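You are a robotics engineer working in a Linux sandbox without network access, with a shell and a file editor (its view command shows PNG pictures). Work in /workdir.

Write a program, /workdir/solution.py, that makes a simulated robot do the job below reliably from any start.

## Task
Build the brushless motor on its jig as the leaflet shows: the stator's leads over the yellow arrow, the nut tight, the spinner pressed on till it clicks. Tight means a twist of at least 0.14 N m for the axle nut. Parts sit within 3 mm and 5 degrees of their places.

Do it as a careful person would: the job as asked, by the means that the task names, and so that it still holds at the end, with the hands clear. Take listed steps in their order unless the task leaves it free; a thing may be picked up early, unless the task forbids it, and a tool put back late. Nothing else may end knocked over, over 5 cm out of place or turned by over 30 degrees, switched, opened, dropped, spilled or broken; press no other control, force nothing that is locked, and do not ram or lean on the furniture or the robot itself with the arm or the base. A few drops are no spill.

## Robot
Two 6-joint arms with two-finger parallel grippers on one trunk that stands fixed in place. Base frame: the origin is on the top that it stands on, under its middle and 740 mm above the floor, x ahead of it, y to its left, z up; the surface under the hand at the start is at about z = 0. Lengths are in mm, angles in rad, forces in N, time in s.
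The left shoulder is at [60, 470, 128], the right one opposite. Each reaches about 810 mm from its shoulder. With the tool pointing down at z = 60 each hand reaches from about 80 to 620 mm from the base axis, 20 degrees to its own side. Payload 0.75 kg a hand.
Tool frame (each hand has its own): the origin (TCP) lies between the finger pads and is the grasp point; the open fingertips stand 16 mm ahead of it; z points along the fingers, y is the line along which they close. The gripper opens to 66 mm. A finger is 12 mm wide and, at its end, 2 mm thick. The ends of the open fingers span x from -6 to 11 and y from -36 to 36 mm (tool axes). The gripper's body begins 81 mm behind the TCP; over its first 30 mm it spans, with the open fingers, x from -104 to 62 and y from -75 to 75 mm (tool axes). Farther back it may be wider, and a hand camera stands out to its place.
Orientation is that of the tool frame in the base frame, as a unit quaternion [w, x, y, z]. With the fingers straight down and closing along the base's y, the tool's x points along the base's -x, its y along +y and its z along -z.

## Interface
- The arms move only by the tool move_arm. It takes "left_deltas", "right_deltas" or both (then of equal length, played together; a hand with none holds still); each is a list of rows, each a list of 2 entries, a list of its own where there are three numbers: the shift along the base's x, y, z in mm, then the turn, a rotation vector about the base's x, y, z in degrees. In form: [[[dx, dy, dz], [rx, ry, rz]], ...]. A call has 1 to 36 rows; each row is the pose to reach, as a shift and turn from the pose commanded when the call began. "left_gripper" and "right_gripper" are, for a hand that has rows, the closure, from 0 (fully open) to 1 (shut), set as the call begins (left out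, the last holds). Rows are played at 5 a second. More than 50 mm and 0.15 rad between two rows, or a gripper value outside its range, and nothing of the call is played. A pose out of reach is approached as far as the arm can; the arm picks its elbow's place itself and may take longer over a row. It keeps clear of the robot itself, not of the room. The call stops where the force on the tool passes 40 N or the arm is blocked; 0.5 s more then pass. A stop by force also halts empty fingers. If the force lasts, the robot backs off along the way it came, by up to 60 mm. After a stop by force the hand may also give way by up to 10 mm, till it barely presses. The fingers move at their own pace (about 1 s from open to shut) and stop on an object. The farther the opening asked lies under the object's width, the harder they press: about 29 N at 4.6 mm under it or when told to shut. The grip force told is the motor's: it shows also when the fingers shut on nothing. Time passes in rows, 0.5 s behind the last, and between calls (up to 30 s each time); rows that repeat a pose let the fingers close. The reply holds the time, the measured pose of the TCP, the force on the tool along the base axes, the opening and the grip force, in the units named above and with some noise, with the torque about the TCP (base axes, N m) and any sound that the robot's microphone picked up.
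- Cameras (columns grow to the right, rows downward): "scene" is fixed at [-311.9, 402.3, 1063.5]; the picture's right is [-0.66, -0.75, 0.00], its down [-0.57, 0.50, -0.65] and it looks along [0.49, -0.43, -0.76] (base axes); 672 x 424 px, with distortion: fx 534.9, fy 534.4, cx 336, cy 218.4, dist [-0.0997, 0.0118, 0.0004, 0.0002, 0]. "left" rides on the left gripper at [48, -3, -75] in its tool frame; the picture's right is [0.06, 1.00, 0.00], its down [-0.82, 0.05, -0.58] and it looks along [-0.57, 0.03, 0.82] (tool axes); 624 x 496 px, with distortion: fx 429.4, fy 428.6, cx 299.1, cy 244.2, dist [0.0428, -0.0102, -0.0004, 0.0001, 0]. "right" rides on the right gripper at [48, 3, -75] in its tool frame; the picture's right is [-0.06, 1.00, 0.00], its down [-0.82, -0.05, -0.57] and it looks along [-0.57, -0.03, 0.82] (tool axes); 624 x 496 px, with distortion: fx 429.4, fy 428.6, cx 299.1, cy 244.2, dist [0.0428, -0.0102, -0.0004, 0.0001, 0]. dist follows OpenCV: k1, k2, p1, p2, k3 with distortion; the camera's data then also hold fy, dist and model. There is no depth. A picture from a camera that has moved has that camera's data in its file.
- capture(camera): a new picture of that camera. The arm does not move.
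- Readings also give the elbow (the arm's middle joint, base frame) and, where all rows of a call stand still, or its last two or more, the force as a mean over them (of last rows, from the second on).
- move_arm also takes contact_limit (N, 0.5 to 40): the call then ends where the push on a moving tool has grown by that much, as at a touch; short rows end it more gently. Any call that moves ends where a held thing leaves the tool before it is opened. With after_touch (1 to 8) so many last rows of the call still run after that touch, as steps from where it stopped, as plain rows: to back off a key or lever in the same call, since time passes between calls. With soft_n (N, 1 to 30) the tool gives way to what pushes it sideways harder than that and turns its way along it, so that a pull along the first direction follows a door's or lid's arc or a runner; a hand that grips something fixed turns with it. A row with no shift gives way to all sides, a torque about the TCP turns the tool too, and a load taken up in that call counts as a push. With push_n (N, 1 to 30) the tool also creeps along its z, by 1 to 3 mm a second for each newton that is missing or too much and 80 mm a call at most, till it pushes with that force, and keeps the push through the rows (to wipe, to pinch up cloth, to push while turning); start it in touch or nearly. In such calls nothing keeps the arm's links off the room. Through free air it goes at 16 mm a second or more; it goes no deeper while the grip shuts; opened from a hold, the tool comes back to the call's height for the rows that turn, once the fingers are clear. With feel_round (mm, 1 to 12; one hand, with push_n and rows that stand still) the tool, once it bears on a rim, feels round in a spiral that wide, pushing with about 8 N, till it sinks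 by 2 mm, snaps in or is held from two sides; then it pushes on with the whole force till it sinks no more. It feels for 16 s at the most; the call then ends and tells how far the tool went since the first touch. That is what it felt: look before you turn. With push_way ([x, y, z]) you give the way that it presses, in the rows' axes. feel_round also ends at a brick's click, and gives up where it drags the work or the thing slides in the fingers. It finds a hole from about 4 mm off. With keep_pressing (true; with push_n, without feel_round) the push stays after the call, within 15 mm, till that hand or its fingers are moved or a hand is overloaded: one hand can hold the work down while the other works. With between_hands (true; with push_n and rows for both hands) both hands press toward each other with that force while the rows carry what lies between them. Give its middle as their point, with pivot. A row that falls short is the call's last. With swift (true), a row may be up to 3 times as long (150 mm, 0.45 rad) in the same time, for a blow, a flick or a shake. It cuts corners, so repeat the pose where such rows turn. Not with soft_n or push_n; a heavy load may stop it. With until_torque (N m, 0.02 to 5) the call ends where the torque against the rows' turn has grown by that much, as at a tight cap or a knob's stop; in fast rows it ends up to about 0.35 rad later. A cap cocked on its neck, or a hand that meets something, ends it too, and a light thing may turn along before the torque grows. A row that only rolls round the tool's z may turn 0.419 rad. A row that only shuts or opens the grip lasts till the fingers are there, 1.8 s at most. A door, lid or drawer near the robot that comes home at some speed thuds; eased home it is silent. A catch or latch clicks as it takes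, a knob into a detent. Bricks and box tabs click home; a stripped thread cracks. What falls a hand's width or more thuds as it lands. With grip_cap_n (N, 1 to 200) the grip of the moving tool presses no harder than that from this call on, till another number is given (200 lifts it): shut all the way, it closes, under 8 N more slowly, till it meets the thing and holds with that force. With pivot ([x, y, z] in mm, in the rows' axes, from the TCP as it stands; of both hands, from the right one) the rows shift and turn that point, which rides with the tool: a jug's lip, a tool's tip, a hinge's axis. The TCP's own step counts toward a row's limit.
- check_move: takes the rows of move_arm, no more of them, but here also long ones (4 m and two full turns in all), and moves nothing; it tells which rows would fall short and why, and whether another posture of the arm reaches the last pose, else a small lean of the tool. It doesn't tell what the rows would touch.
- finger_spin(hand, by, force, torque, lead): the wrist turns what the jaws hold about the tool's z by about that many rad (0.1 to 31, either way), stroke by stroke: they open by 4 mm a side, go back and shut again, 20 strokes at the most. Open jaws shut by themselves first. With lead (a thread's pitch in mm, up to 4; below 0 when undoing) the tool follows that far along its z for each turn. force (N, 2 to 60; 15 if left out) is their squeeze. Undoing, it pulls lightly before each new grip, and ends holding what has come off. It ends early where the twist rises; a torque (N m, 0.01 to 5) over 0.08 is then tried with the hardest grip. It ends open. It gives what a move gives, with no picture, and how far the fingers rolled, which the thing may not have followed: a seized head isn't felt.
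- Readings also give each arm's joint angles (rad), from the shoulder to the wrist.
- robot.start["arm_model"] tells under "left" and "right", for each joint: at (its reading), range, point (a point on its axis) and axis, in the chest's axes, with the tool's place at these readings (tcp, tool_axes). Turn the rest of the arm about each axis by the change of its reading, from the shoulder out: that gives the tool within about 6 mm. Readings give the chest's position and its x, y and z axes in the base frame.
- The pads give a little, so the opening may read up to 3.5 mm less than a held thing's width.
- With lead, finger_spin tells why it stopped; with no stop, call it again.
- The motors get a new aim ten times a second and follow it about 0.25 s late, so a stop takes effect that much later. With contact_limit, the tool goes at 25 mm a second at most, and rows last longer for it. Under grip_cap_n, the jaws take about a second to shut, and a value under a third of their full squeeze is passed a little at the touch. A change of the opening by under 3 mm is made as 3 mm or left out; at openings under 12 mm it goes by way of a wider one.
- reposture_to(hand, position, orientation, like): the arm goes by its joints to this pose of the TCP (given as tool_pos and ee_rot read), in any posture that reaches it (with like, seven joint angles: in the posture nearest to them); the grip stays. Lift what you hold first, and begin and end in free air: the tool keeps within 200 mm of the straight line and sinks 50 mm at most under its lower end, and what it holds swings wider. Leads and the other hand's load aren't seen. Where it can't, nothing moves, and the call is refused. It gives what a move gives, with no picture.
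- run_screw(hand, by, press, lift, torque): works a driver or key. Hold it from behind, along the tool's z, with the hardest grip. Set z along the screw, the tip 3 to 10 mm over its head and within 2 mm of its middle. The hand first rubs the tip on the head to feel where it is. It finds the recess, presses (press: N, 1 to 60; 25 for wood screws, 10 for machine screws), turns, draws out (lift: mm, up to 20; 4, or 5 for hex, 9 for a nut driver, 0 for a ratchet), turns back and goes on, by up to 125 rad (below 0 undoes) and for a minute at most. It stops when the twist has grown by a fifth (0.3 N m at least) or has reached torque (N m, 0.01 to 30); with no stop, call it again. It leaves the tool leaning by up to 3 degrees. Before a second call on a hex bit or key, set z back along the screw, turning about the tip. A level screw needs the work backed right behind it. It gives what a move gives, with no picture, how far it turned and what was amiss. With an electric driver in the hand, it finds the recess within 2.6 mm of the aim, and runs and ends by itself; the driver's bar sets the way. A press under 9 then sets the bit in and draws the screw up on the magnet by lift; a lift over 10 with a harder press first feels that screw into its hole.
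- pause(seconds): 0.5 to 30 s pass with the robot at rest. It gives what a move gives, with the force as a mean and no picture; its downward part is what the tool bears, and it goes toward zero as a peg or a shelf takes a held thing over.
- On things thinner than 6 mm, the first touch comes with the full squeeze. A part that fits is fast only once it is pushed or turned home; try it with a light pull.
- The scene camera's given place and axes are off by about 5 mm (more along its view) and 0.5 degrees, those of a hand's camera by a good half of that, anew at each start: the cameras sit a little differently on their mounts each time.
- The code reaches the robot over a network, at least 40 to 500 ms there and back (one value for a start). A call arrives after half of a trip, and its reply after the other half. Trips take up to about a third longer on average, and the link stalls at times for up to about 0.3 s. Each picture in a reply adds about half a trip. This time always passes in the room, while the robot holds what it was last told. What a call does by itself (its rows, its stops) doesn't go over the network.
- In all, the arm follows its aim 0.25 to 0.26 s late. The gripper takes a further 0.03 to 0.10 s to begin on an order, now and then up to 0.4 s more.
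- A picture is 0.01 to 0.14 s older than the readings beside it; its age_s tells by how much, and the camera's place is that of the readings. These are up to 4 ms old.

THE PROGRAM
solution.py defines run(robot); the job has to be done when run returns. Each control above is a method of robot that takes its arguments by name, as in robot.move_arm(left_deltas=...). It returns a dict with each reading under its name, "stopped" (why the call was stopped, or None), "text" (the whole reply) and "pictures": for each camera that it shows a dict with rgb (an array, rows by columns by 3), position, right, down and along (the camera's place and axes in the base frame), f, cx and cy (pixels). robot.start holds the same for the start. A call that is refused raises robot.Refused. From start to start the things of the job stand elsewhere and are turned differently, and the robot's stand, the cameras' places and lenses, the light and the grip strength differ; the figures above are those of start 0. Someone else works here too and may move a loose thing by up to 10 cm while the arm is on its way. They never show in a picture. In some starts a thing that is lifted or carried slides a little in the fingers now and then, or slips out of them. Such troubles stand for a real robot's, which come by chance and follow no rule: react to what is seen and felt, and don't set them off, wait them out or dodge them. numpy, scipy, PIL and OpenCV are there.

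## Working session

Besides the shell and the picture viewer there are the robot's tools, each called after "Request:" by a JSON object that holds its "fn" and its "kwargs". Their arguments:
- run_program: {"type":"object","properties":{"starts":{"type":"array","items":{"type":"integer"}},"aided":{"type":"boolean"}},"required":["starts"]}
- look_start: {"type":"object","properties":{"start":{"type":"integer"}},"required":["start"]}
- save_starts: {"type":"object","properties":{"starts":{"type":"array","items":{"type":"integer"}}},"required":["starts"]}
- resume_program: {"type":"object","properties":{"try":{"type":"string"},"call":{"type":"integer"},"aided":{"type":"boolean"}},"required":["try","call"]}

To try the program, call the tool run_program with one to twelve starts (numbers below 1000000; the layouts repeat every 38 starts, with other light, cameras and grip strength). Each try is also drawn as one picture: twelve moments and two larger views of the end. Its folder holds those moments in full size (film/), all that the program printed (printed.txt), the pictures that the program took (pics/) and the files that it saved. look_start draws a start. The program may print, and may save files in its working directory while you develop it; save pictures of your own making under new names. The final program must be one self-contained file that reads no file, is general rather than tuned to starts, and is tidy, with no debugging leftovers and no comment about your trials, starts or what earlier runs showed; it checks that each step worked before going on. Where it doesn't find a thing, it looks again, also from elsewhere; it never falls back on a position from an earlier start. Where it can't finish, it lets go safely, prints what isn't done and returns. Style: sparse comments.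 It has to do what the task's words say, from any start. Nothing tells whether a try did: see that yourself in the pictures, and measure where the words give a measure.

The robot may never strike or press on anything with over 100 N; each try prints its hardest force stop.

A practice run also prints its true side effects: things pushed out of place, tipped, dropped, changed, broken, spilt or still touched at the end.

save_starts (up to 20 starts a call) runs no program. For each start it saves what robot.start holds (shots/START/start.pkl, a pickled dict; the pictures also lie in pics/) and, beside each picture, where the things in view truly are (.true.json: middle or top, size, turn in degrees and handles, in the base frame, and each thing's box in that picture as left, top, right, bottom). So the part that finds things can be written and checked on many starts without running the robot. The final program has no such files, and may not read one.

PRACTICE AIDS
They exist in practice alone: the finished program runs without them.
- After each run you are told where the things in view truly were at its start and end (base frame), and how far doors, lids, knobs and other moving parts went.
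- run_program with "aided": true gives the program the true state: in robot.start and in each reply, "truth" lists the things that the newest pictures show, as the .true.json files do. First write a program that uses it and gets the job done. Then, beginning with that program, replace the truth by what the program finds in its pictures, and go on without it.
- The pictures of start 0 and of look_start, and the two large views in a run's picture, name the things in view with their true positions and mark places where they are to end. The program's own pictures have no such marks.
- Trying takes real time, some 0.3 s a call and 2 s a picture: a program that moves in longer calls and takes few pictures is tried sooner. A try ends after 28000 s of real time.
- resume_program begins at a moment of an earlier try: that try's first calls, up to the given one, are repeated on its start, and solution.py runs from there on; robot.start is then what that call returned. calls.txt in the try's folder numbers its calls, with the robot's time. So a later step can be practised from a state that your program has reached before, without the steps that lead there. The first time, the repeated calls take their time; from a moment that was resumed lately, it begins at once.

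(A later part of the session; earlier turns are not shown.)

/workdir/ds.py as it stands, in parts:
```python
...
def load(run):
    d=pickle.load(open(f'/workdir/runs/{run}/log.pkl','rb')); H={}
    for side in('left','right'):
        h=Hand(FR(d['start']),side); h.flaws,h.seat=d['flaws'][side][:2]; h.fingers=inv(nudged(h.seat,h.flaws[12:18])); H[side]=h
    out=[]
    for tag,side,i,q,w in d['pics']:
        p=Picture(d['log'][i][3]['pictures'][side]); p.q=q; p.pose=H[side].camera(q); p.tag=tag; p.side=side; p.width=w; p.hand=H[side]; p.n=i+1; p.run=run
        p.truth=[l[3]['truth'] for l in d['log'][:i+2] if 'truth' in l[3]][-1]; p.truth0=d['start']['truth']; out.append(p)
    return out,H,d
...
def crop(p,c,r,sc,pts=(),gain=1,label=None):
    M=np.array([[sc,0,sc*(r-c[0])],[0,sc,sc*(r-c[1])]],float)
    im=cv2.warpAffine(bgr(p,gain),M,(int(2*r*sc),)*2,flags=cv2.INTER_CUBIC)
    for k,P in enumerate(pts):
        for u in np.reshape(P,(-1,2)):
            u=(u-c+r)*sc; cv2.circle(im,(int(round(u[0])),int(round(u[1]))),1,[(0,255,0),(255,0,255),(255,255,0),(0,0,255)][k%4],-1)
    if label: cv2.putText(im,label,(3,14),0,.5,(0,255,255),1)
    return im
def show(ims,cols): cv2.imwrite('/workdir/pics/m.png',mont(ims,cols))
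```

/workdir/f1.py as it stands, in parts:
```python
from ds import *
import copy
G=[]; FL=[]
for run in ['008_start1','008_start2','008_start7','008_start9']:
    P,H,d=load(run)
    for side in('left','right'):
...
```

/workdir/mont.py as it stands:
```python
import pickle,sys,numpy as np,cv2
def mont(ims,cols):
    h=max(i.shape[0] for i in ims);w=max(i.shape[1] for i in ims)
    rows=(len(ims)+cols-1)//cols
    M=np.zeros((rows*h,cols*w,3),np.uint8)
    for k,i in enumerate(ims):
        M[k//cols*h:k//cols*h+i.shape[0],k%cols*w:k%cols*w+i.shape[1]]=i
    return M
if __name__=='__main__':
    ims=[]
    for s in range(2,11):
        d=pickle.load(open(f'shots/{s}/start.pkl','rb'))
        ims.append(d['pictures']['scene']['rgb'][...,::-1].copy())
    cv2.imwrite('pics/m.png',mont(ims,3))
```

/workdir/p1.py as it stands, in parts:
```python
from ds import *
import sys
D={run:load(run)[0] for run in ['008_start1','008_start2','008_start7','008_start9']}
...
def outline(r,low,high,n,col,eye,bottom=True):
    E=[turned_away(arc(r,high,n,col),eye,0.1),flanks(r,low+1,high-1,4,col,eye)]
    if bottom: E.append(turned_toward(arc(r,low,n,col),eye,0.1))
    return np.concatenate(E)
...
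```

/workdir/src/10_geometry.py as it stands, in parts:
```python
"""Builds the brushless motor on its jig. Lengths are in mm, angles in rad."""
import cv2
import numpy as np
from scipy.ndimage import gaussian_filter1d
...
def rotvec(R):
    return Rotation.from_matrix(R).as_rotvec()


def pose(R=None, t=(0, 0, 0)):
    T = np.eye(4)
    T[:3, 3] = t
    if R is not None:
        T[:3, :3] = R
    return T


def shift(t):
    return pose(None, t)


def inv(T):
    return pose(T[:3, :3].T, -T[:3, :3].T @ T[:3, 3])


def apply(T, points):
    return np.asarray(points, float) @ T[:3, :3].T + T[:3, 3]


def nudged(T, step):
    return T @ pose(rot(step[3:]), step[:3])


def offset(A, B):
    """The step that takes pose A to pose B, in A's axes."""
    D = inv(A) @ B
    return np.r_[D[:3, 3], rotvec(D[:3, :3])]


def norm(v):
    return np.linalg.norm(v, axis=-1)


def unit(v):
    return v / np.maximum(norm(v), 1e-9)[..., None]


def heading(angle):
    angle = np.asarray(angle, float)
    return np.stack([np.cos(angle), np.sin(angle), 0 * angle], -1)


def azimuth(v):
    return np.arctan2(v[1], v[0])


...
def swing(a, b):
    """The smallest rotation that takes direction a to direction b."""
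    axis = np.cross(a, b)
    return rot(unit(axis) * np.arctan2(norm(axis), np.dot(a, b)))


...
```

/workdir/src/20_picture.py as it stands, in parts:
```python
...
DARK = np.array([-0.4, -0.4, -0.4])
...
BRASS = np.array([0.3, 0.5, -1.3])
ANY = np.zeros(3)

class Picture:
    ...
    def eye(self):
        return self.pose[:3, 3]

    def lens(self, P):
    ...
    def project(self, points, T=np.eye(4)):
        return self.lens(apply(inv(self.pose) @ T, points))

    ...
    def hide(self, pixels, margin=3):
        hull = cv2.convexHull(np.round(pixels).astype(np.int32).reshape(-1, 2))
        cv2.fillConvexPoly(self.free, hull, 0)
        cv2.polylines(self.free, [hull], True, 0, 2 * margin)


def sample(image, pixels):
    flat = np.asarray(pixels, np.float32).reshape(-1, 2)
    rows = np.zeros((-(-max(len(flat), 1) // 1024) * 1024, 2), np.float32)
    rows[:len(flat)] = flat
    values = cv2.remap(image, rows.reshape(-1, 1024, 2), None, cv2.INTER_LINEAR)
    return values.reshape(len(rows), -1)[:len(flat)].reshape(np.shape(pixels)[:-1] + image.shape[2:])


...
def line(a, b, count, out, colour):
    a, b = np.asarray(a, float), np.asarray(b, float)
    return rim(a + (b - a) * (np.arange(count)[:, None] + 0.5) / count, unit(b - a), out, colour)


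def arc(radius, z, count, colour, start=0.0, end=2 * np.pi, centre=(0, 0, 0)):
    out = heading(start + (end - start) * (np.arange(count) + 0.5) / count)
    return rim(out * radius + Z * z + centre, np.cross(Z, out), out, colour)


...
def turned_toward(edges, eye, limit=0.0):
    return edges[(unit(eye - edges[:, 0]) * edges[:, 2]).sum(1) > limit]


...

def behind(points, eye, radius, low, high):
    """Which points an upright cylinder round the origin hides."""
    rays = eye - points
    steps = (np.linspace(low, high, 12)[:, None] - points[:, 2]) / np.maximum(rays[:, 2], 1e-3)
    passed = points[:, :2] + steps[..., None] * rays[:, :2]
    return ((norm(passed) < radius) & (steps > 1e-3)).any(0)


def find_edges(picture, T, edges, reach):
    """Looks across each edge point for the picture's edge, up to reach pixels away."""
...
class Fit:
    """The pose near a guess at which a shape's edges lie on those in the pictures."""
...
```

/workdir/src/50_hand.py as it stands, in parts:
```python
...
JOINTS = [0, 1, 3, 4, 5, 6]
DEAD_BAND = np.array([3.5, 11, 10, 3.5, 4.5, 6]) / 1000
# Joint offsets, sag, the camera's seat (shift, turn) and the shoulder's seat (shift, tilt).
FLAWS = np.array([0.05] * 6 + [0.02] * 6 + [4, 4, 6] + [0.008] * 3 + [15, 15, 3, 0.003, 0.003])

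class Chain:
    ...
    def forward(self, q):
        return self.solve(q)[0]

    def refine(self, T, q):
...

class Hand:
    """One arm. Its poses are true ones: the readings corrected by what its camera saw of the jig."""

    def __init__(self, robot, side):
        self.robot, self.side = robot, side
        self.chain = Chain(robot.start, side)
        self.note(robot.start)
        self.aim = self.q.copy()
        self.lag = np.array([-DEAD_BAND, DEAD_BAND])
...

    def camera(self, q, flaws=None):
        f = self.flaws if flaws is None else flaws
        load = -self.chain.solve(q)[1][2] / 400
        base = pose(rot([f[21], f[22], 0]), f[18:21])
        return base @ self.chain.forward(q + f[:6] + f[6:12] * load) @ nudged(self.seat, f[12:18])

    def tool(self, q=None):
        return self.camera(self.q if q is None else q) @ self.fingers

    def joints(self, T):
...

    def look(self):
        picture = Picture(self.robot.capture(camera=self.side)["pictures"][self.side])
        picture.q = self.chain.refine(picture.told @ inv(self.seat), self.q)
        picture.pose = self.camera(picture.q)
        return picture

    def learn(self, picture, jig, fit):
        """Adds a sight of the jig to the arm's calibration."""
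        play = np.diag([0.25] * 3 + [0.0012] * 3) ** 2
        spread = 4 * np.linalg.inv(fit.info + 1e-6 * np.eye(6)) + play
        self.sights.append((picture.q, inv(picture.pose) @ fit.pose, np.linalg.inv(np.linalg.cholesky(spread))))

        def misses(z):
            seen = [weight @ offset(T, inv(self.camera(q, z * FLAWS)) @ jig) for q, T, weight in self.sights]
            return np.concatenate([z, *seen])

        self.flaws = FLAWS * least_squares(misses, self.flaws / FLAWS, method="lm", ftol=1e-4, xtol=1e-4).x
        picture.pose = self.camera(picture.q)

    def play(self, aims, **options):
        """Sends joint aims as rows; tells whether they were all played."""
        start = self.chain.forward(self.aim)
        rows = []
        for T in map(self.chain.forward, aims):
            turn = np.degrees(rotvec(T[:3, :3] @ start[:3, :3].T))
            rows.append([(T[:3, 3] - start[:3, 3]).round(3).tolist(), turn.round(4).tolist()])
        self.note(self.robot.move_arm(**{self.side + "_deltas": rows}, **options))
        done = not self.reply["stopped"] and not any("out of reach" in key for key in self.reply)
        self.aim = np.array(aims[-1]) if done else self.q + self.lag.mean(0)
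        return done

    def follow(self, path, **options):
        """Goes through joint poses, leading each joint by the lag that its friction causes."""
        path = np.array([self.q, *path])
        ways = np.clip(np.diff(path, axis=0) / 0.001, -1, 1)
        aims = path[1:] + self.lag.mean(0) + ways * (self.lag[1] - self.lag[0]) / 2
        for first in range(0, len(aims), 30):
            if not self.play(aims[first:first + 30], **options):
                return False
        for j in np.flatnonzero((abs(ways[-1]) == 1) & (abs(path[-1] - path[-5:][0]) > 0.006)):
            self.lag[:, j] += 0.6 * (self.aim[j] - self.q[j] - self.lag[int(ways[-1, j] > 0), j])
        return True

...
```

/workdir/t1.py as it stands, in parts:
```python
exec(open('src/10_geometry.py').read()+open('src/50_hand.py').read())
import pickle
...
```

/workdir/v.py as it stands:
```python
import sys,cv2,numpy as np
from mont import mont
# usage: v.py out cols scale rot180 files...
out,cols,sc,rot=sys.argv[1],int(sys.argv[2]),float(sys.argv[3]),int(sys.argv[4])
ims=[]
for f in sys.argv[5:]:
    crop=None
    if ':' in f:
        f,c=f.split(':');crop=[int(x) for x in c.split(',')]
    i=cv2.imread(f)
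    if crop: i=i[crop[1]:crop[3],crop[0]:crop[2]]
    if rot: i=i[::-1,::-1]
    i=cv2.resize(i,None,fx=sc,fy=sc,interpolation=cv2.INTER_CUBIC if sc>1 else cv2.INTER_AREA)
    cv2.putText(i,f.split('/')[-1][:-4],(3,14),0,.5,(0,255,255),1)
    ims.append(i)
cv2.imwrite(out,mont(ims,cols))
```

View /workdir/pics/m.png

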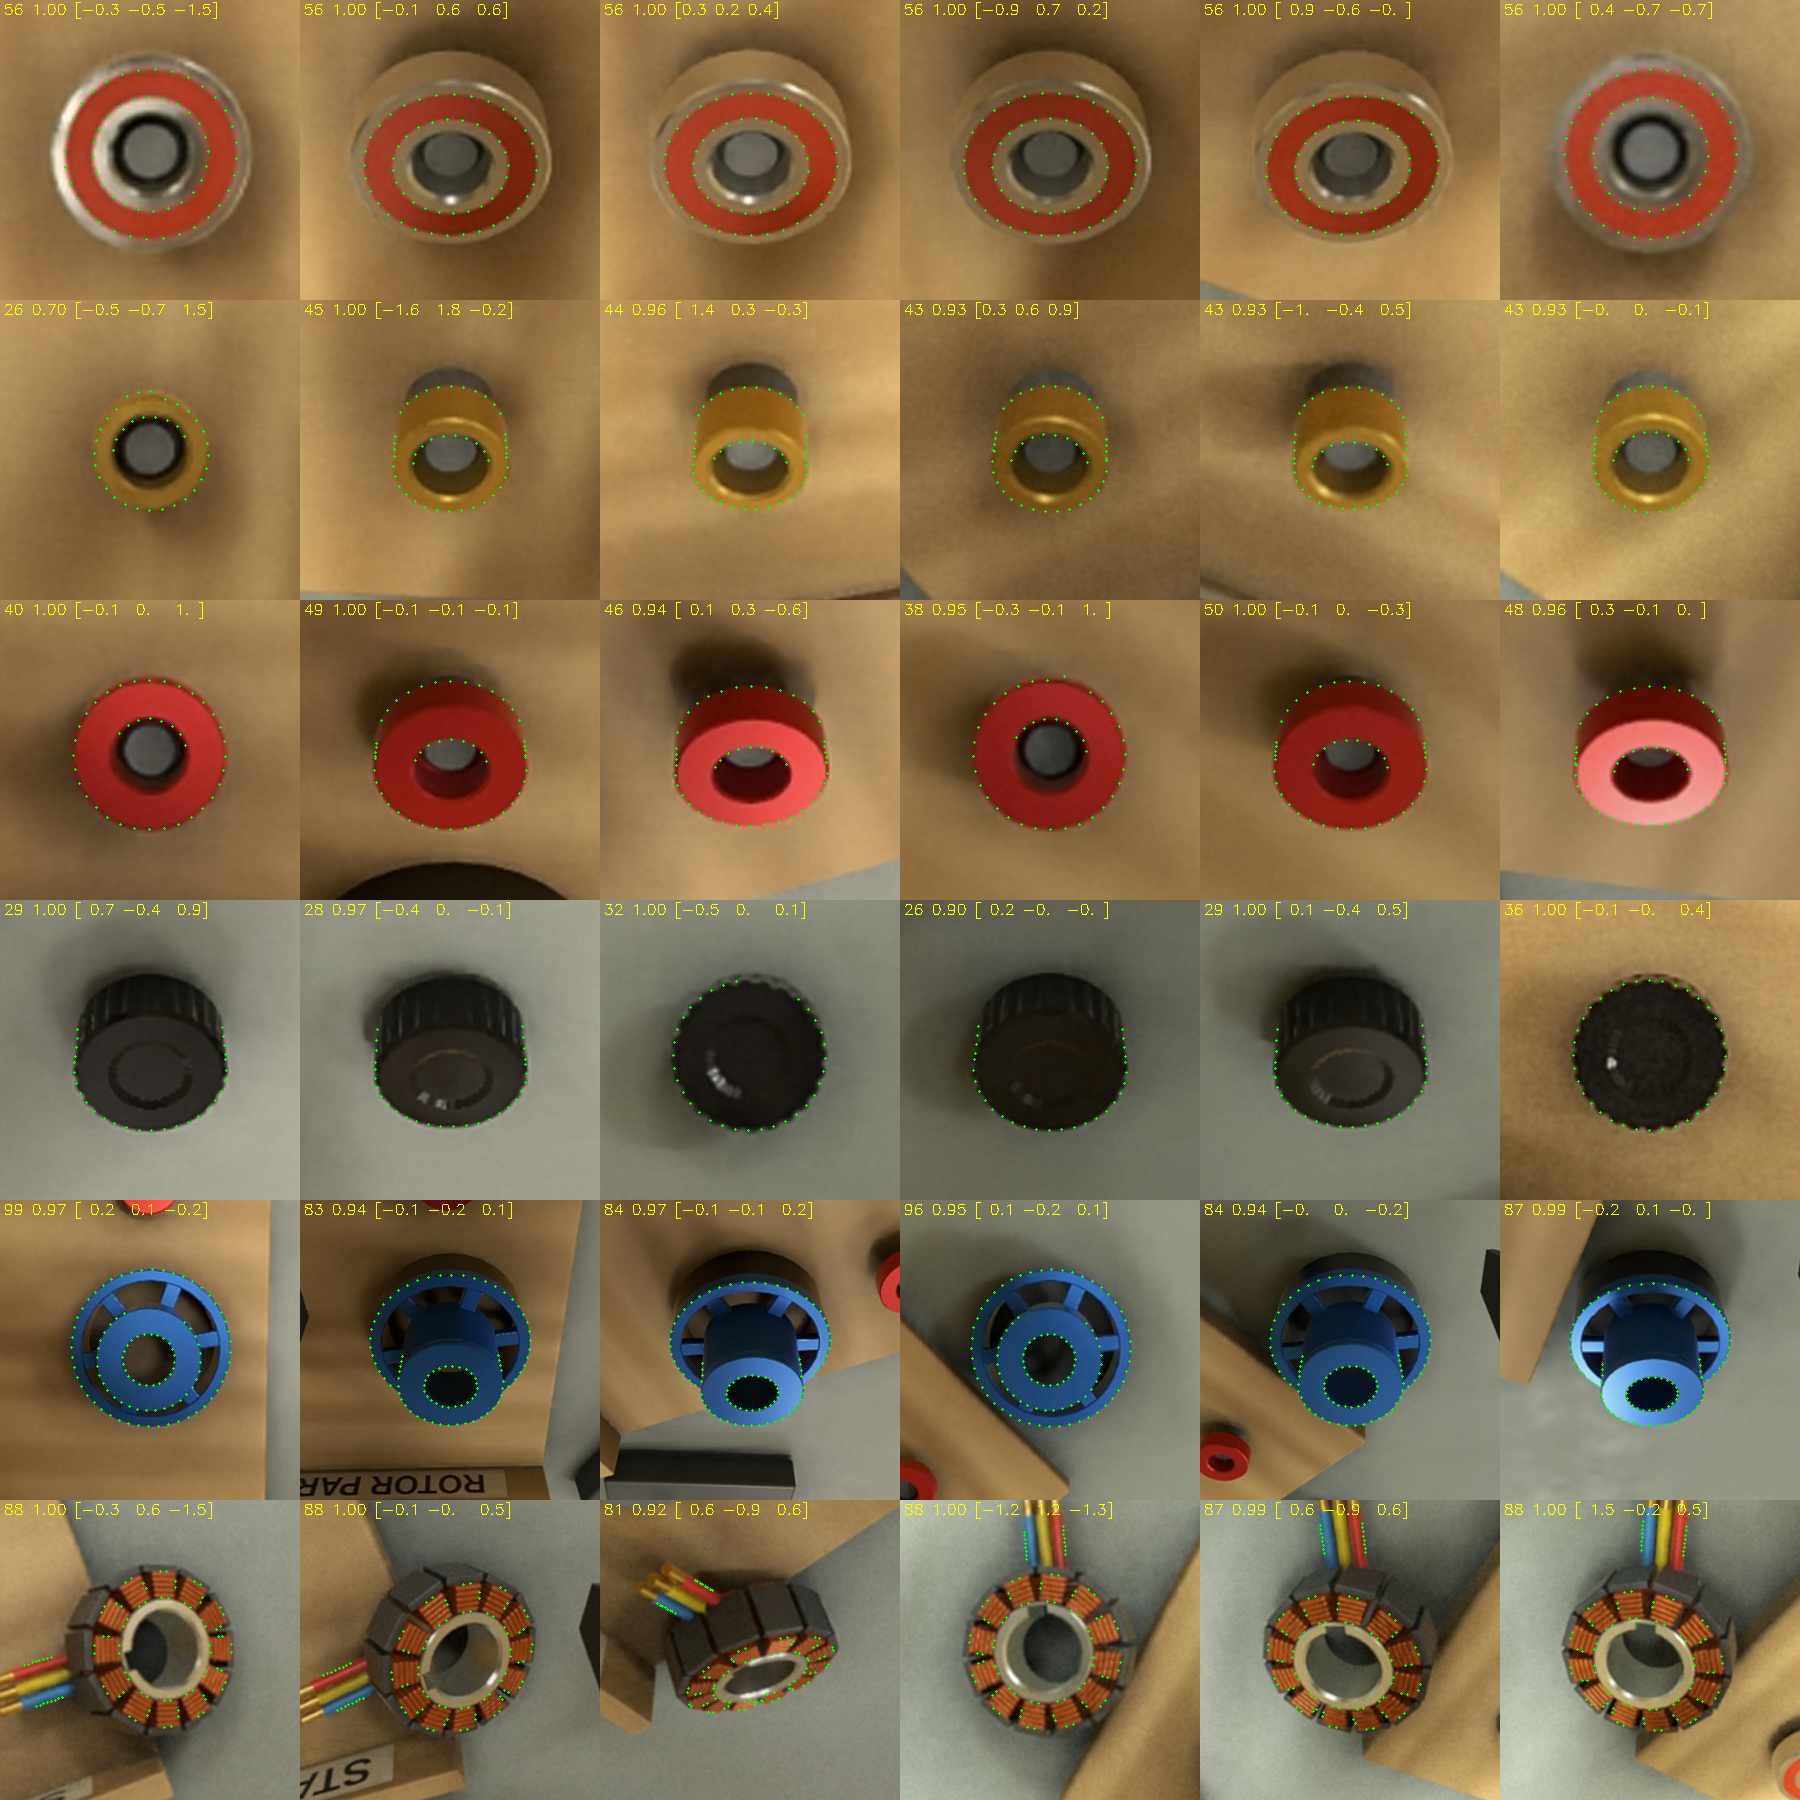

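```bash
cd /workdir
python3 v.py pics/m.png 3 1 0 shots/{14,18,22,9,12,17}/pics/000_scene.png; python3 -c "
import json
for s in (14,22):
  for t in json.load(open(f'shots/{s}/pics/000_scene.true.json'))['things']: print(t)
"
```

```text
{'name': 'wound stator', 'centre': [120.0, -155.0, 9.0], 'size': [44.0, 66.0, 18.0], 'yaw': -112.0, 'tilt': 0, 'foot_top_z': [0.0, 18.0], 'box': [329, 272, 355, 296]}
{'name': 'ball bearing', 'centre': [157.0, 43.0, 23.0], 'size': [25.0, 25.0, 8.0], 'yaw': -71.0, 'tilt': 0, 'foot_top_z': [19.0, 27.0], 'box': [269, 326, 283, 338]}
{'name': 'ball bearing', 'centre': [192.0, -56.0, 23.0], 'size': [25.0, 25.0, 8.0], 'yaw': -71.0, 'tilt': 0, 'foot_top_z': [19.0, 27.0], 'box': [284, 289, 296, 300]}
{'name': 'brass spacer', 'centre': [282.0, -25.0, 24.0], 'size': [15.0, 15.0, 9.0], 'yaw': -71.0, 'tilt': 0, 'foot_top_z': [19.0, 28.0], 'box': [243, 284, 251, 292]}
{'name': 'rotor bell', 'centre': [361.0, -219.0, 21.0], 'size': [54.0, 54.0, 41.0], 'yaw': 30.0, 'tilt': 0, 'foot_top_z': [0.0, 41.0], 'box': [259, 220, 282, 244]}
{'name': 'axle collar', 'centre': [240.0, -382.0, 22.0], 'size': [20.0, 20.0, 10.0], 'yaw': -83.0, 'tilt': 0, 'foot_top_z': [17.0, 28.0], 'box': [341, 208, 350, 215]}
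{'name': 'axle nut', 'centre': [141.0, -240.0, 7.0], 'size': [25.0, 24.0, 13.0], 'yaw': -27.0, 'tilt': 0, 'foot_top_z': [0.0, 13.0], 'box': [347, 255, 359, 265]}
{'name': 'spinner cap', 'centre': [192.0, -480.0, 20.0], 'size': [38.0, 38.0, 51.0], 'yaw': -158.0, 'tilt': 123, 'foot_top_z': [-17.0, 56.0], 'box': [370, 187, 386, 208]}
{'name': 'rotor parts board', 'centre': [300.0, -420.0, 17.0], 'size': [180.0, 190.0, 34.0], 'yaw': -83.0, 'tilt': 0, 'foot_top_z': [0.0, 34.0], 'box': [286, 171, 373, 231]}
{'name': 'motor jig', 'centre': [230.0, -200.0, 43.0], 'size': [120.0, 100.0, 85.0], 'yaw': -90.0, 'tilt': 0, 'foot_top_z': [0.0, 85.0], 'box': [279, 229, 342, 280]}
{'name': 'motor leaflet', 'centre': [519.0, -200.0, 133.0], 'size': [420.0, 193.0, 265.0], 'yaw': -90.0, 'tilt': 0, 'foot_top_z': [0.0, 265.0], 'box': [115, 93, 294, 283]}
{'name': 'wound stator', 'centre': [440.0, -94.0, 9.0], 'size': [44.0, 66.0, 18.0], 'yaw': -114.0, 'tilt': 0, 'foot_top_z': [0.0, 18.0], 'box': [342, 241, 362, 268]}
{'name': 'ball bearing', 'centre': [309.0, 125.0, 23.0], 'size': [25.0, 25.0, 8.0], 'yaw': -103.0, 'tilt': 0, 'foot_top_z': [19.0, 27.0], 'box': [239, 303, 254, 317]}
{'name': 'ball bearing', 'centre': [286.0, 23.0, 23.0], 'size': [25.0, 25.0, 8.0], 'yaw': -103.0, 'tilt': 0, 'foot_top_z': [19.0, 27.0], 'box': [293, 309, 307, 323]}
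{'name': 'brass spacer', 'centre': [378.0, 2.0, 24.0], 'size': [15.0, 15.0, 9.0], 'yaw': -103.0, 'tilt': 0, 'foot_top_z': [19.0, 28.0], 'box': [304, 271, 312, 280]}
{'name': 'rotor bell', 'centre': [349.0, -405.0, 33.0], 'size': [54.0, 54.0, 41.0], 'yaw': -47.0, 'tilt': 0, 'foot_top_z': [12.0, 53.0], 'box': [484, 256, 514, 285]}
{'name': 'axle collar', 'centre': [289.0, -323.0, 22.0], 'size': [20.0, 20.0, 10.0], 'yaw': -97.0, 'tilt': 0, 'foot_top_z': [17.0, 28.0], 'box': [467, 293, 478, 304]}
{'name': 'axle nut', 'centre': [581.0, -378.0, 7.0], 'size': [25.0, 24.0, 13.0], 'yaw': -18.0, 'tilt': 0, 'foot_top_z': [0.0, 13.0], 'box': [447, 198, 457, 207]}
{'name': 'spinner cap', 'centre': [458.0, -373.0, 19.0], 'size': [38.0, 38.0, 51.0], 'yaw': 74.0, 'tilt': 91, 'foot_top_z': [-1.0, 38.0], 'box': [457, 228, 481, 239]}
{'name': 'stator parts board', 'centre': [350.0, 59.0, 17.0], 'size': [180.0, 190.0, 34.0], 'yaw': -103.0, 'tilt': 0, 'foot_top_z': [0.0, 34.0], 'box': [224, 246, 330, 342]}
{'name': 'rotor parts board', 'centre': [338.0, -375.0, 17.0], 'size': [180.0, 190.0, 34.0], 'yaw': -97.0, 'tilt': 0, 'foot_top_z': [0.0, 34.0], 'box': [437, 238, 542, 324]}
{'name': 'motor jig', 'centre': [330.0, -150.0, 43.0], 'size': [120.0, 100.0, 85.0], 'yaw': -90.0, 'tilt': 0, 'foot_top_z': [0.0, 85.0], 'box': [352, 268, 419, 319]}
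{'name': 'motor leaflet', 'centre': [604.0, -117.0, 133.0], 'size': [420.0, 193.0, 265.0], 'yaw': -89.0, 'tilt': 0, 'foot_top_z': [0.0, 265.0], 'box': [253, 96, 445, 237]}
```

View /workdir/pics/m.png

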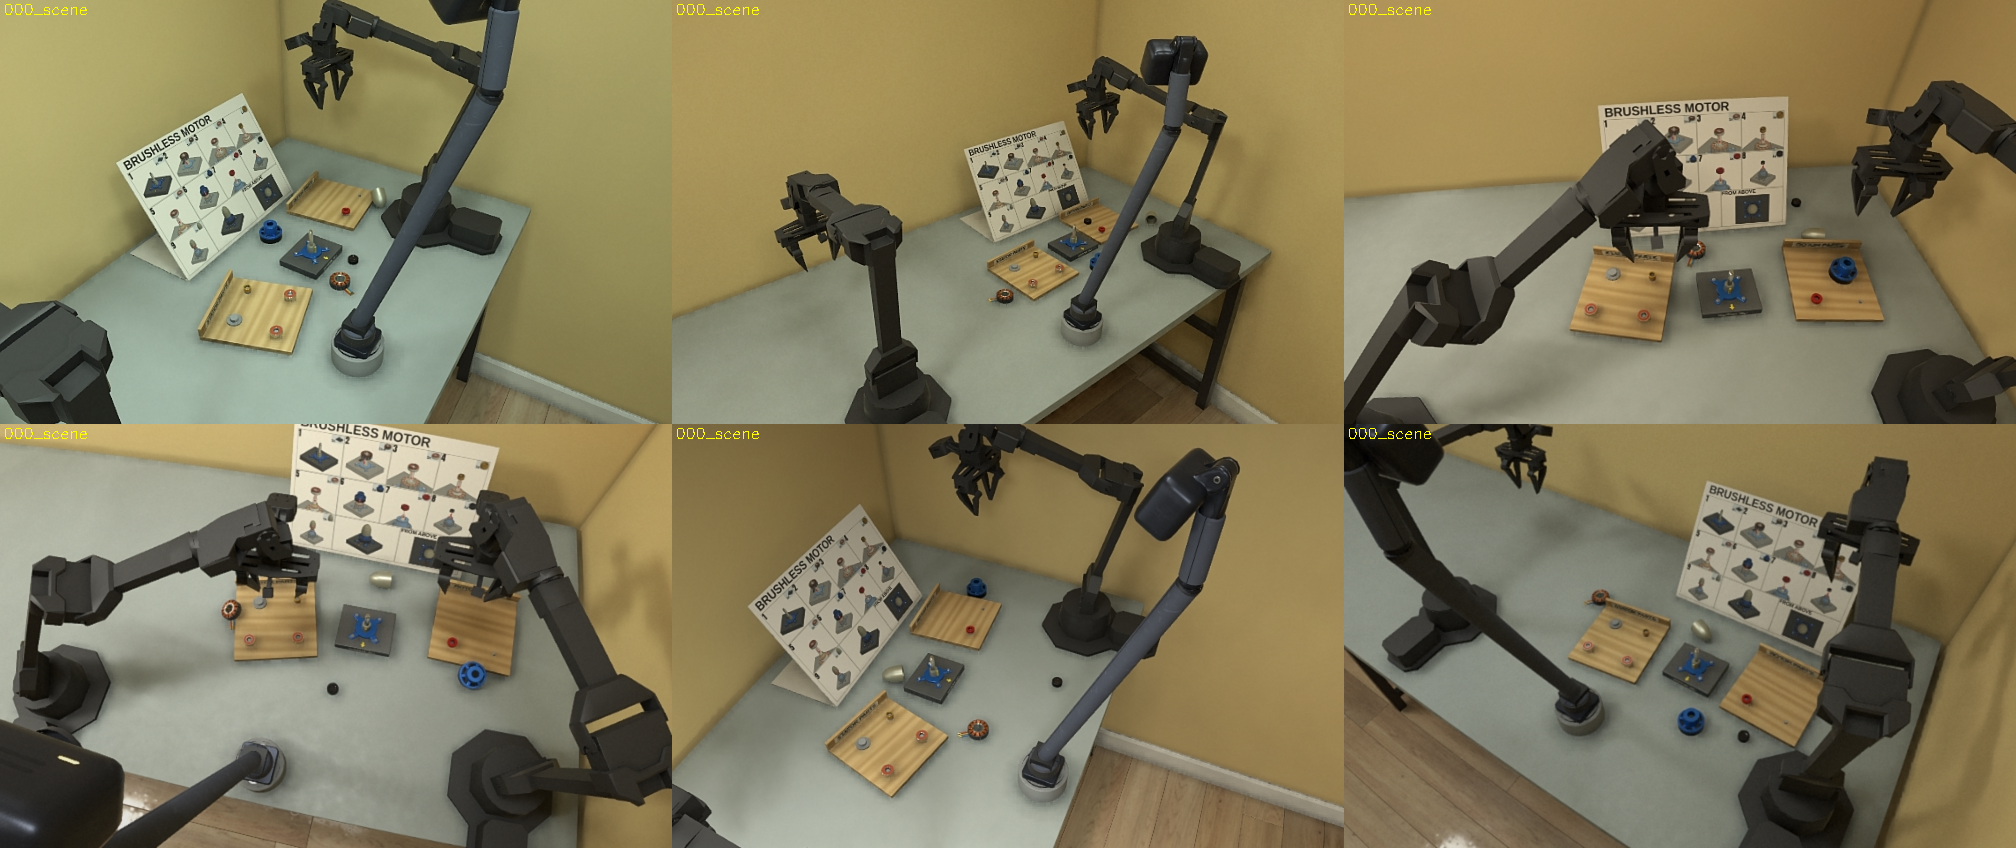

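```bash
cd /workdir && python3 - <<'E'
import re
s=open('src/50_hand.py').read()
a=s.index('class Hand:'); b=s.index('    def camera(self, q')
s=s[:a]+'''def finger_shape(width):
    edges = []
    for s in (-1, 1):
        y = s * (width / 2 + 0.1)
        edges += [line((7.2, y, 16), (0.1, y, 16), 6, -s * Y, DARK),
                  line((-1.73, y, 14), (-9.75, y, -34), 14, -s * Y - X, DARK),
                  line((9.03, y + 2.05 * s, 14.5), (11.78, y + 6.67 * s, 2), 10, X + Z, DARK)]
    return lambda eye: np.concatenate(edges)


class Hand:
    """One arm. Its poses are true ones: the readings corrected by what its camera saw of the jig."""

    def __init__(self, robot, side):
        self.robot, self.side = robot, side
        self.chain = Chain(robot.start, side)
        self.bias, self.first, self.pairs = np.zeros(3), np.eye(3), []
        self.note(robot.start)
        self.first = self.read[:3, :3]
        self.aim = self.q.copy()
        self.lag = np.array([-DEAD_BAND, DEAD_BAND])
        self.mount = inv(self.read) @ Picture(robot.start["pictures"][side]).told
        self.seat = self.mount
        self.flaws = np.zeros(len(FLAWS))
        self.sights = []

    def note(self, reply):
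        self.reply = reply
        w, *xyz = reply[self.side + "_ee_rot"]
        self.read = pose(Rotation.from_quat([*xyz, w]).as_matrix(), reply[self.side + "_tool_pos"])
        unbiased = shift(self.bias - self.read[:3, :3] @ self.first.T @ self.bias) @ self.read
        self.q = self.chain.refine(unbiased, np.array(reply[self.side + "_joint angles"])[JOINTS])
        self.width = reply[self.side + "_width"]
        self.force = np.array(reply[self.side + "_wrist_force"])

'''+s[b:]
s=s.replace("return self.camera(self.q if q is None else q) @ self.fingers","return self.camera(self.q if q is None else q) @ inv(self.seat)")
a=s.index('    def look(self):'); b=s.index('    def learn(self')
s=s[:a]+'''    def look(self):
        picture = Picture(self.robot.capture(camera=self.side)["pictures"][self.side])
        tool = picture.told @ inv(self.mount)
        # The camera's and the tool's readings differ by a constant shift.
        self.pairs.append(np.c_[np.eye(3) - self.read[:3, :3] @ self.first.T, tool[:3, 3] - self.read[:3, 3]])
        rows = np.concatenate(self.pairs + [0.3 * np.eye(3, 4)])
        self.bias = np.linalg.lstsq(rows[:, :3], rows[:, 3], rcond=None)[0]
        self.q = picture.q = self.chain.refine(tool, self.q)
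        picture.pose = self.camera(picture.q)
        corners = np.array([[8.7, 0, 16], [-1.4, 0, 16], [8.7, 1.5, 16], [-12.5, 0, -50], [20, 20, -35],
                            [20, 70, -35], [-12.5, 70, -50]]) + Y * self.width / 2
        for s in (-1, 1):
            picture.hide(picture.lens(apply(inv(self.seat), corners * [1, s, 1])))
        return picture

    def find_fingers(self, pictures):
        """Learns where the camera really sits from where it sees the open fingers."""
        views = [copy.copy(picture) for picture in pictures]
        for view in views:
            view.pose, view.free = np.eye(4), np.ones_like(view.free)
        fits = [Fit(views, finger_shape(66), inv(self.mount), [3, 3, 4, 0.007, 0.007, 0.007], (14, 8, 4, 2, 2),
                    inv(self.mount) @ shift([x, y, 0])) for x in (-3, 3) for y in (-4, 0, 4)]
        best = max(fits, key=lambda fit: fit.hits)
        if best.quality > 0.6:
            self.seat = inv(best.pose)
        return best.quality > 0.6

'''+s[b:]
a=s.index('    def play(self'); b=s.index('    def follow(self')
s=s[:a]+'''    def rows(self, aims):
        start = self.chain.forward(self.aim)
        return [[(T[:3, 3] - start[:3, 3]).round(3).tolist(),
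                 np.degrees(rotvec(T[:3, :3] @ start[:3, :3].T)).round(4).tolist()]
                for T in map(self.chain.forward, aims)]

    def allowed(self, path):
        """Whether the robot can follow a path of joint poses without meeting itself."""
        picks = np.unique(np.linspace(0, len(path) - 1, 30).round().astype(int))
        try:
            reply = self.robot.check_move(**{self.side + "_deltas": self.rows(np.array(path)[picks])})
        except self.robot.Refused:
            return False
        return not any("fall short" in key for key in reply)

    def play(self, aims, **options):
        """Sends joint aims as rows; tells whether they were all played."""
        self.note(self.robot.move_arm(**{self.side + "_deltas": self.rows(aims)}, **options))
        done = not self.reply["stopped"] and not any("out of reach" in key for key in self.reply)
        self.aim = np.array(aims[-1]) if done else self.q + self.lag.mean(0)
        return done

    def grip(self, width, **options):
        self.play([self.aim] * 2, **{self.side + "_gripper": float(np.clip(1 - width / 66, 0, 1))}, **options)

    def between(self, a, b, step=28):
        """Joint poses that lead from one to another in rows of allowed length."""
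        poses = [self.chain.forward(a + (b - a) * k / 4) for k in range(5)]
        moves = np.array([offset(A, B) for A, B in zip(poses, poses[1:])])
        count = int(4 * max(norm(moves[:, :3]).max() / step, norm(moves[:, 3:]).max() / 0.1)) + 1
        return [a + (b - a) * k / count for k in range(1, count + 1)]

    def straight(self, A, B, step=6):
        """Joint poses along a straight line; None if part of it is out of reach."""
        move = offset(A, B)
        count = int(max(norm(move[:3]) / step, norm(move[3:]) / 0.05)) + 1
        path = [self.joints(nudged(A, move * k / count)) for k in range(1, count + 1)]
        if any(q is None for q in path) or abs(np.diff([path[0], *path], axis=0)).max() > 0.3:
            return None
        return path

    def slide(self, T, step=6, **options):
        path = self.straight(self.tool(), T, step)
        if path is None or abs(path[0] - self.q).max() > 0.3:
            return False
        return self.follow(path, **options)

'''+s[b:]
s=s.replace("FLAWS = np.array([0.05] * 6 + [0.02] * 6 + [4, 4, 6] + [0.008] * 3 + [15, 15, 3, 0.003, 0.003])","FLAWS = np.array([0.05] * 6 + [0.02] * 6 + [1, 1, 1] + [0.006] * 3 + [15, 15, 3, 0.003, 0.003])")
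open('src/50_hand.py','w').write(s)
s=open('src/10_geometry.py').read()
s=s.replace('import cv2\n','import copy\n\nimport cv2\n',1)
open('src/10_geometry.py','w').write(s)
s=open('src/20_picture.py').read()
s=s.replace("ANY = np.zeros(3)","COPPER = np.array([1.0, -0.6, -0.4])\nANY = np.zeros(3)")
open('src/20_picture.py','w').write(s)
E
python3 - <<'E'
import pickle,numpy as np
np.set_printoptions(suppress=True,precision=3,linewidth=200)
d=pickle.load(open('/workdir/shots/0/start.pkl','rb')); m=d['arm_model']['right']
for k,v in m.items(): print(k,np.array(v).tolist())
E
cat > /workdir/p2.py <<'E'
exec(open('/workdir/p1.py').read().split("M={")[0].replace("from ds import *","from ds import *"))
ims=[]
for run,P in D.items():
    for p in P:
        if p.tag!='spinner cap': continue
        t=[t for t in p.truth if t['name']=='spinner cap']
        if not t: continue
        t=t[0]; c=np.array(t['centre']); print(run,t)
        g=np.arange(-40,40,.2); a=np.radians(t['yaw']); P3=c+g[None,:,None]*heading(a)+g[:,None,None]*heading(a-np.pi/2)
        im=np.clip(sample(p.rgb,p.project(P3))[...,::-1]*1.3,0,255).astype(np.uint8).copy()
        for k in range(0,400,50): cv2.line(im,(k,0),(k,8),(0,255,0)); cv2.line(im,(0,k),(8,k),(0,255,0))
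        ims.append(im)
show(ims,4)
E
cd /workdir; sed -i 's/h.fingers=inv(nudged(h.seat,h.flaws\[12:18\])); //' ds.py; python3 p2.py
```

```text
at [0.13038, -0.10577, 0.0, 1.4933, -0.00279, 1.76802, 0.12811]
range [[-3.05433, 3.05433], [-1.81514, 1.22173], [0.0, 0.0], [0.03491, 3.10669], [-3.05433, 3.05433], [-1.8326, 2.19911], [-3.05433, 3.05433]]
point [[60.0, -470.0, -48.0], [60.0, -470.0, 0.0], [60.0, -470.0, 0.0], [87.3, -466.4, 304.6], [282.3, -440.9, 341.1], [379.8, -428.1, 359.3], [378.4, -428.6, 254.6]]
axis [[0.0, 0.0, 1.0], [-0.13, 0.9915, 0.0], [0.0, 0.0, 0.0], [-0.13, 0.9915, 0.0], [0.9749, 0.1278, 0.1823], [-0.1295, 0.9916, -0.0028], [-0.0134, -0.0046, -0.9999]]
slides [False, False, False, False, False, False, False]
tcp [377.2, -429.0, 159.6]
tool_axes [[-0.9999, -0.001, 0.0126], [-0.001, 1.0, -0.0045], [-0.0126, -0.0046, -0.9999]]
008_start1 {'name': 'spinner cap', 'centre': [385.0, -423.0, 31.0], 'size': [38.0, 38.0, 51.0], 'yaw': -63.0, 'tilt': 91, 'foot_top_z': [11.0, 50.0]}
008_start1 {'name': 'spinner cap', 'centre': [385.0, -423.0, 31.0], 'size': [38.0, 38.0, 51.0], 'yaw': -63.0, 'tilt': 91, 'foot_top_z': [11.0, 50.0]}
008_start1 {'name': 'spinner cap', 'centre': [385.0, -423.0, 31.0], 'size': [38.0, 38.0, 51.0], 'yaw': -63.0, 'tilt': 91, 'foot_top_z': [11.0, 50.0]}
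008_start2 {'name': 'spinner cap', 'centre': [444.0, -428.0, 19.0], 'size': [38.0, 38.0, 51.0], 'yaw': 14.0, 'tilt': 91, 'foot_top_z': [-1.0, 38.0]}
008_start2 {'name': 'spinner cap', 'centre': [444.0, -428.0, 19.0], 'size': [38.0, 38.0, 51.0], 'yaw': 14.0, 'tilt': 91, 'foot_top_z': [-1.0, 38.0]}
008_start2 {'name': 'spinner cap', 'centre': [444.0, -428.0, 19.0], 'size': [38.0, 38.0, 51.0], 'yaw': 14.0, 'tilt': 91, 'foot_top_z': [-1.0, 38.0]}
008_start7 {'name': 'spinner cap', 'centre': [222.0, -214.0, 19.0], 'size': [38.0, 38.0, 51.0], 'yaw': -146.0, 'tilt': 91, 'foot_top_z': [-1.0, 38.0]}
008_start7 {'name': 'spinner cap', 'centre': [222.0, -214.0, 19.0], 'size': [38.0, 38.0, 51.0], 'yaw': -146.0, 'tilt': 91, 'foot_top_z': [-1.0, 38.0]}
008_start7 {'name': 'spinner cap', 'centre': [222.0, -214.0, 19.0], 'size': [38.0, 38.0, 51.0], 'yaw': -146.0, 'tilt': 91, 'foot_top_z': [-1.0, 38.0]}
008_start9 {'name': 'spinner cap', 'centre': [460.0, -159.0, 19.0], 'size': [38.0, 38.0, 51.0], 'yaw': 95.0, 'tilt': 91, 'foot_top_z': [-1.0, 38.0]}
008_start9 {'name': 'spinner cap', 'centre': [460.0, -159.0, 19.0], 'size': [38.0, 38.0, 51.0], 'yaw': 95.0, 'tilt': 91, 'foot_top_z': [-1.0, 38.0]}
```

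View /workdir/pics/m.png

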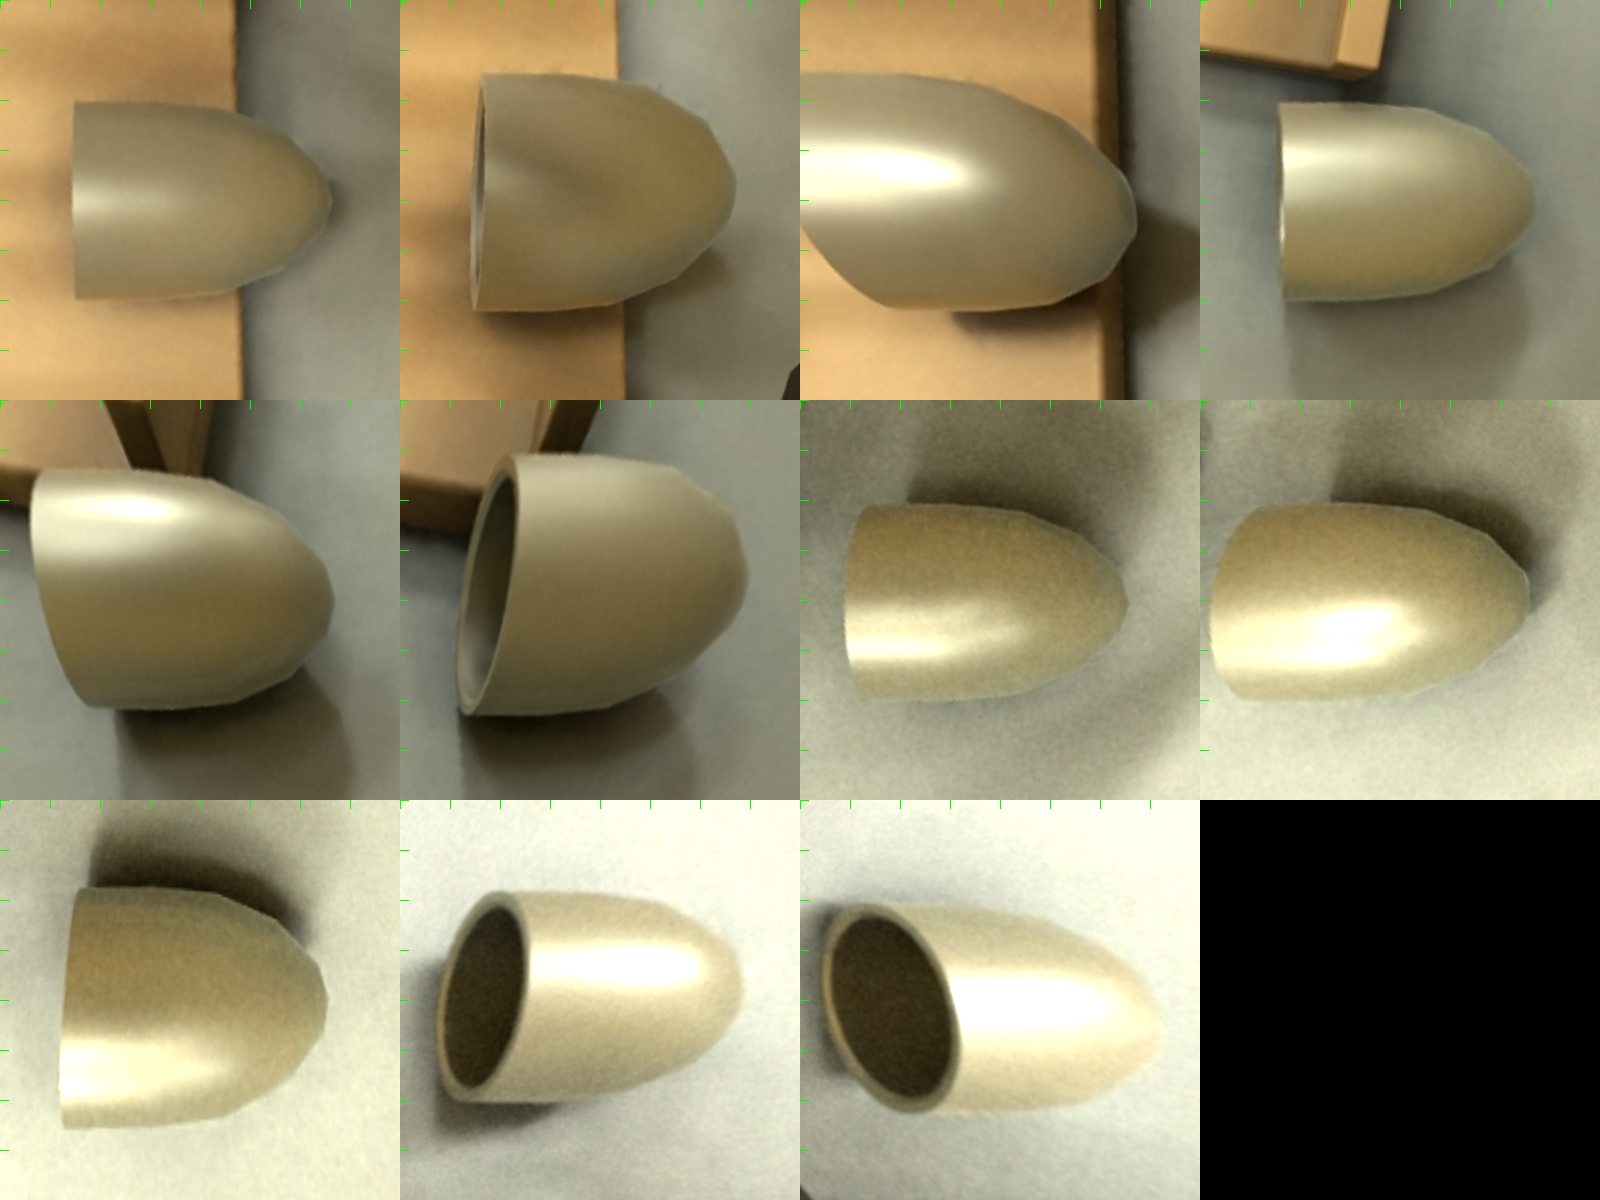

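```bash
cd /workdir && python3 - <<'E'
s=open('src/20_picture.py').read()
s=s.replace('''def behind(points''','''def outline(profile, colour, eye, spacing=2.0):
    """The outline of a convex turned shape, given as (radius, z) from its foot up."""
    corners = np.array(profile, float)
    faces = unit(np.diff(corners, axis=0))[:, ::-1] * [1, -1]
    faces = np.concatenate([[[0, -1]], faces, [[0, 1]]])
    edges = []
    for (r, z), below, above in zip(corners, faces, faces[1:]):
        ring = arc(r, z, int(2 * np.pi * r / spacing), colour)
        normals = [ring[:, 2] * face[0] + Z * face[1] for face in (below, above)]
        fronts = [((eye - ring[:, 0]) * n).sum(1) > 0 for n in normals]
        ring[:, 2] = unit(sum(normals))
        edges.append(ring[fronts[0] != fronts[1]])
    for a, b, face in zip(corners, corners[1:], faces[1:]):
        cosine = (face @ a - face[1] * eye[2]) / (face[0] * norm(eye[:2]) + 1e-9)
        length = norm(b - a) * norm(np.cross(unit(eye), Z))
        if abs(cosine) < 0.97 and length > spacing:
            for o in heading(azimuth(eye) + np.array([-1, 1]) * np.arccos(cosine)):
                edges.append(line(o * a[0] + Z * a[1], o * b[0] + Z * b[1], int(length / spacing),
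                                  o * face[0] + Z * face[1], colour))
    return np.concatenate(edges)


def behind(points''')
open('src/20_picture.py','w').write(s)
E
cat > p3.py <<'E'
from ds import *
D={run:load(run)[0] for run in ['008_start1','008_start2','008_start7','008_start9']}
def fn(p,eye):
    e=outline([(p[0],0),(p[1],p[2]),(p[3],p[4]),(p[5],p[6]),(p[7],p[8]),(.5,51.3)],ANY,eye,2.5)
    if eye[2]<-25: e=np.concatenate([e,turned_toward(arc(p[9],0,36,DARK),eye,-2)])
    return e
par=np.array([19.6,19.2,20,17.8,31,13.4,41,6.6,48.4,16.8]); par0=par.copy(); k=len(par); G=[];TS=[]
for run,P in D.items():
    g=[p for p in P if p.tag=='spinner cap']; t=[t for t in g[0].truth if t['name']=='spinner cap'][0]; a=np.radians(t['yaw'])
    T=pose(swing(Z,heading(a)),np.array(t['centre'])-heading(a)*25.5)
    for p in g:
        f=Fit([p],lambda e:fn(par,e),T,[3,3,3,.03,.03,.01],(8,5,3,2,2)); G.append([p]); TS.append((f.pose,T))
T0=[b for a,b in TS]; TS=[a for a,b in TS]
for reach in(3,3,2,2,2):
    A=[];B=[];n=k+6*len(G)
    for gi,g in enumerate(G):
        p=g[0];T=TS[gi]; eye=apply(inv(T),p.eye); E=fn(par,eye); f,nn,good,vis=find_edges(p,T,E,reach)
        r=lambda par,T:((p.project(fn(par,eye)[:,0],T)-f)*nn).sum(1)[good]
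        r0=r(par,T); J=np.zeros((len(r0),n))
        for j in range(k):
            try: J[:,j]=(r(par+np.eye(k)[j]*1e-6,T)-r0)/1e-6
            except ValueError: pass
        for j in range(6): J[:,k+6*gi+j]=(r(par,nudged(T,np.eye(6)[j]*1e-4))-r0)/1e-4
        w=1/np.sqrt(1+(r0/1.)**2)/.7; A.append(J*w[:,None]); B.append(r0*w)
        J=np.zeros((6,n)); s=1/np.array([1,1,1,.02,.02,.01]); J[:,k+6*gi:k+6*gi+6]=np.diag(s); A.append(J); B.append(offset(T0[gi],T)*s)
    J=np.zeros((k,n)); J[:,:k]=np.eye(k); A.append(J); B.append(par-par0)
    x=-np.linalg.lstsq(np.concatenate(A),np.concatenate(B),rcond=None)[0]; par=par+x[:k]; TS=[nudged(T,x[k+6*i:k+6+6*i]) for i,T in enumerate(TS)]
print(par); ims=[]
for g,T,T_ in zip(G,TS,T0):
    p=g[0]; f=Fit([p],lambda e:fn(par,e),T_,[3,3,3,.1,.1,.02],(8,5,3,2,2)); c=apply(f.pose,Z*25); r=40*429/norm(p.eye-c)
    print(apply(f.pose,Z*25.5)-apply(T_,Z*25.5),offset(T_,f.pose)[3:]*57,f.quality)
    ims.append(crop(p,p.project(c),r,150/r,[p.project(fn(par,apply(inv(f.pose),p.eye))[:,0],f.pose)],label=f'{f.hits} {f.quality:.2f}'))
show(ims,6)
E
python3 p3.py
```

```text
[19.81 19.5  18.46 18.14 29.5  13.3  41.23  6.04 48.68 16.79]
[ 0.1  -0.85 -0.46] [-0.17  0.09 -0.  ] 0.8309859154929577
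[ 0.76 -1.31 -1.1 ] [-0.22 -0.88  0.  ] 0.8441558441558441
[-0.26 -1.48  0.43] [ 0.88  0.43 -0.  ] 0.9523809523809523
[1.56 0.39 0.16] [-0.33 -1.27  0.01] 0.8311688311688312
[1.65 0.31 0.55] [ 0.37  0.13 -0.  ] 0.9696969696969697
[ 2.44  1.63 -0.81] [0.4  0.48 0.  ] 0.7818181818181819
[-0.51  0.06 -0.51] [ 0.46 -0.43  0.  ] 0.835820895522388
[ 0.2   0.16 -1.41] [ 0.61 -0.34 -0.  ] 0.8805970149253731
[-0.55  0.01 -1.  ] [ 0.49  0.14 -0.  ] 0.9852941176470589
[-0.24  1.78 -1.29] [-0.85  0.03 -0.  ] 0.7909090909090909
[ 1.    3.04 -1.52] [-2.62  0.92 -0.  ] 0.7596153846153846
```

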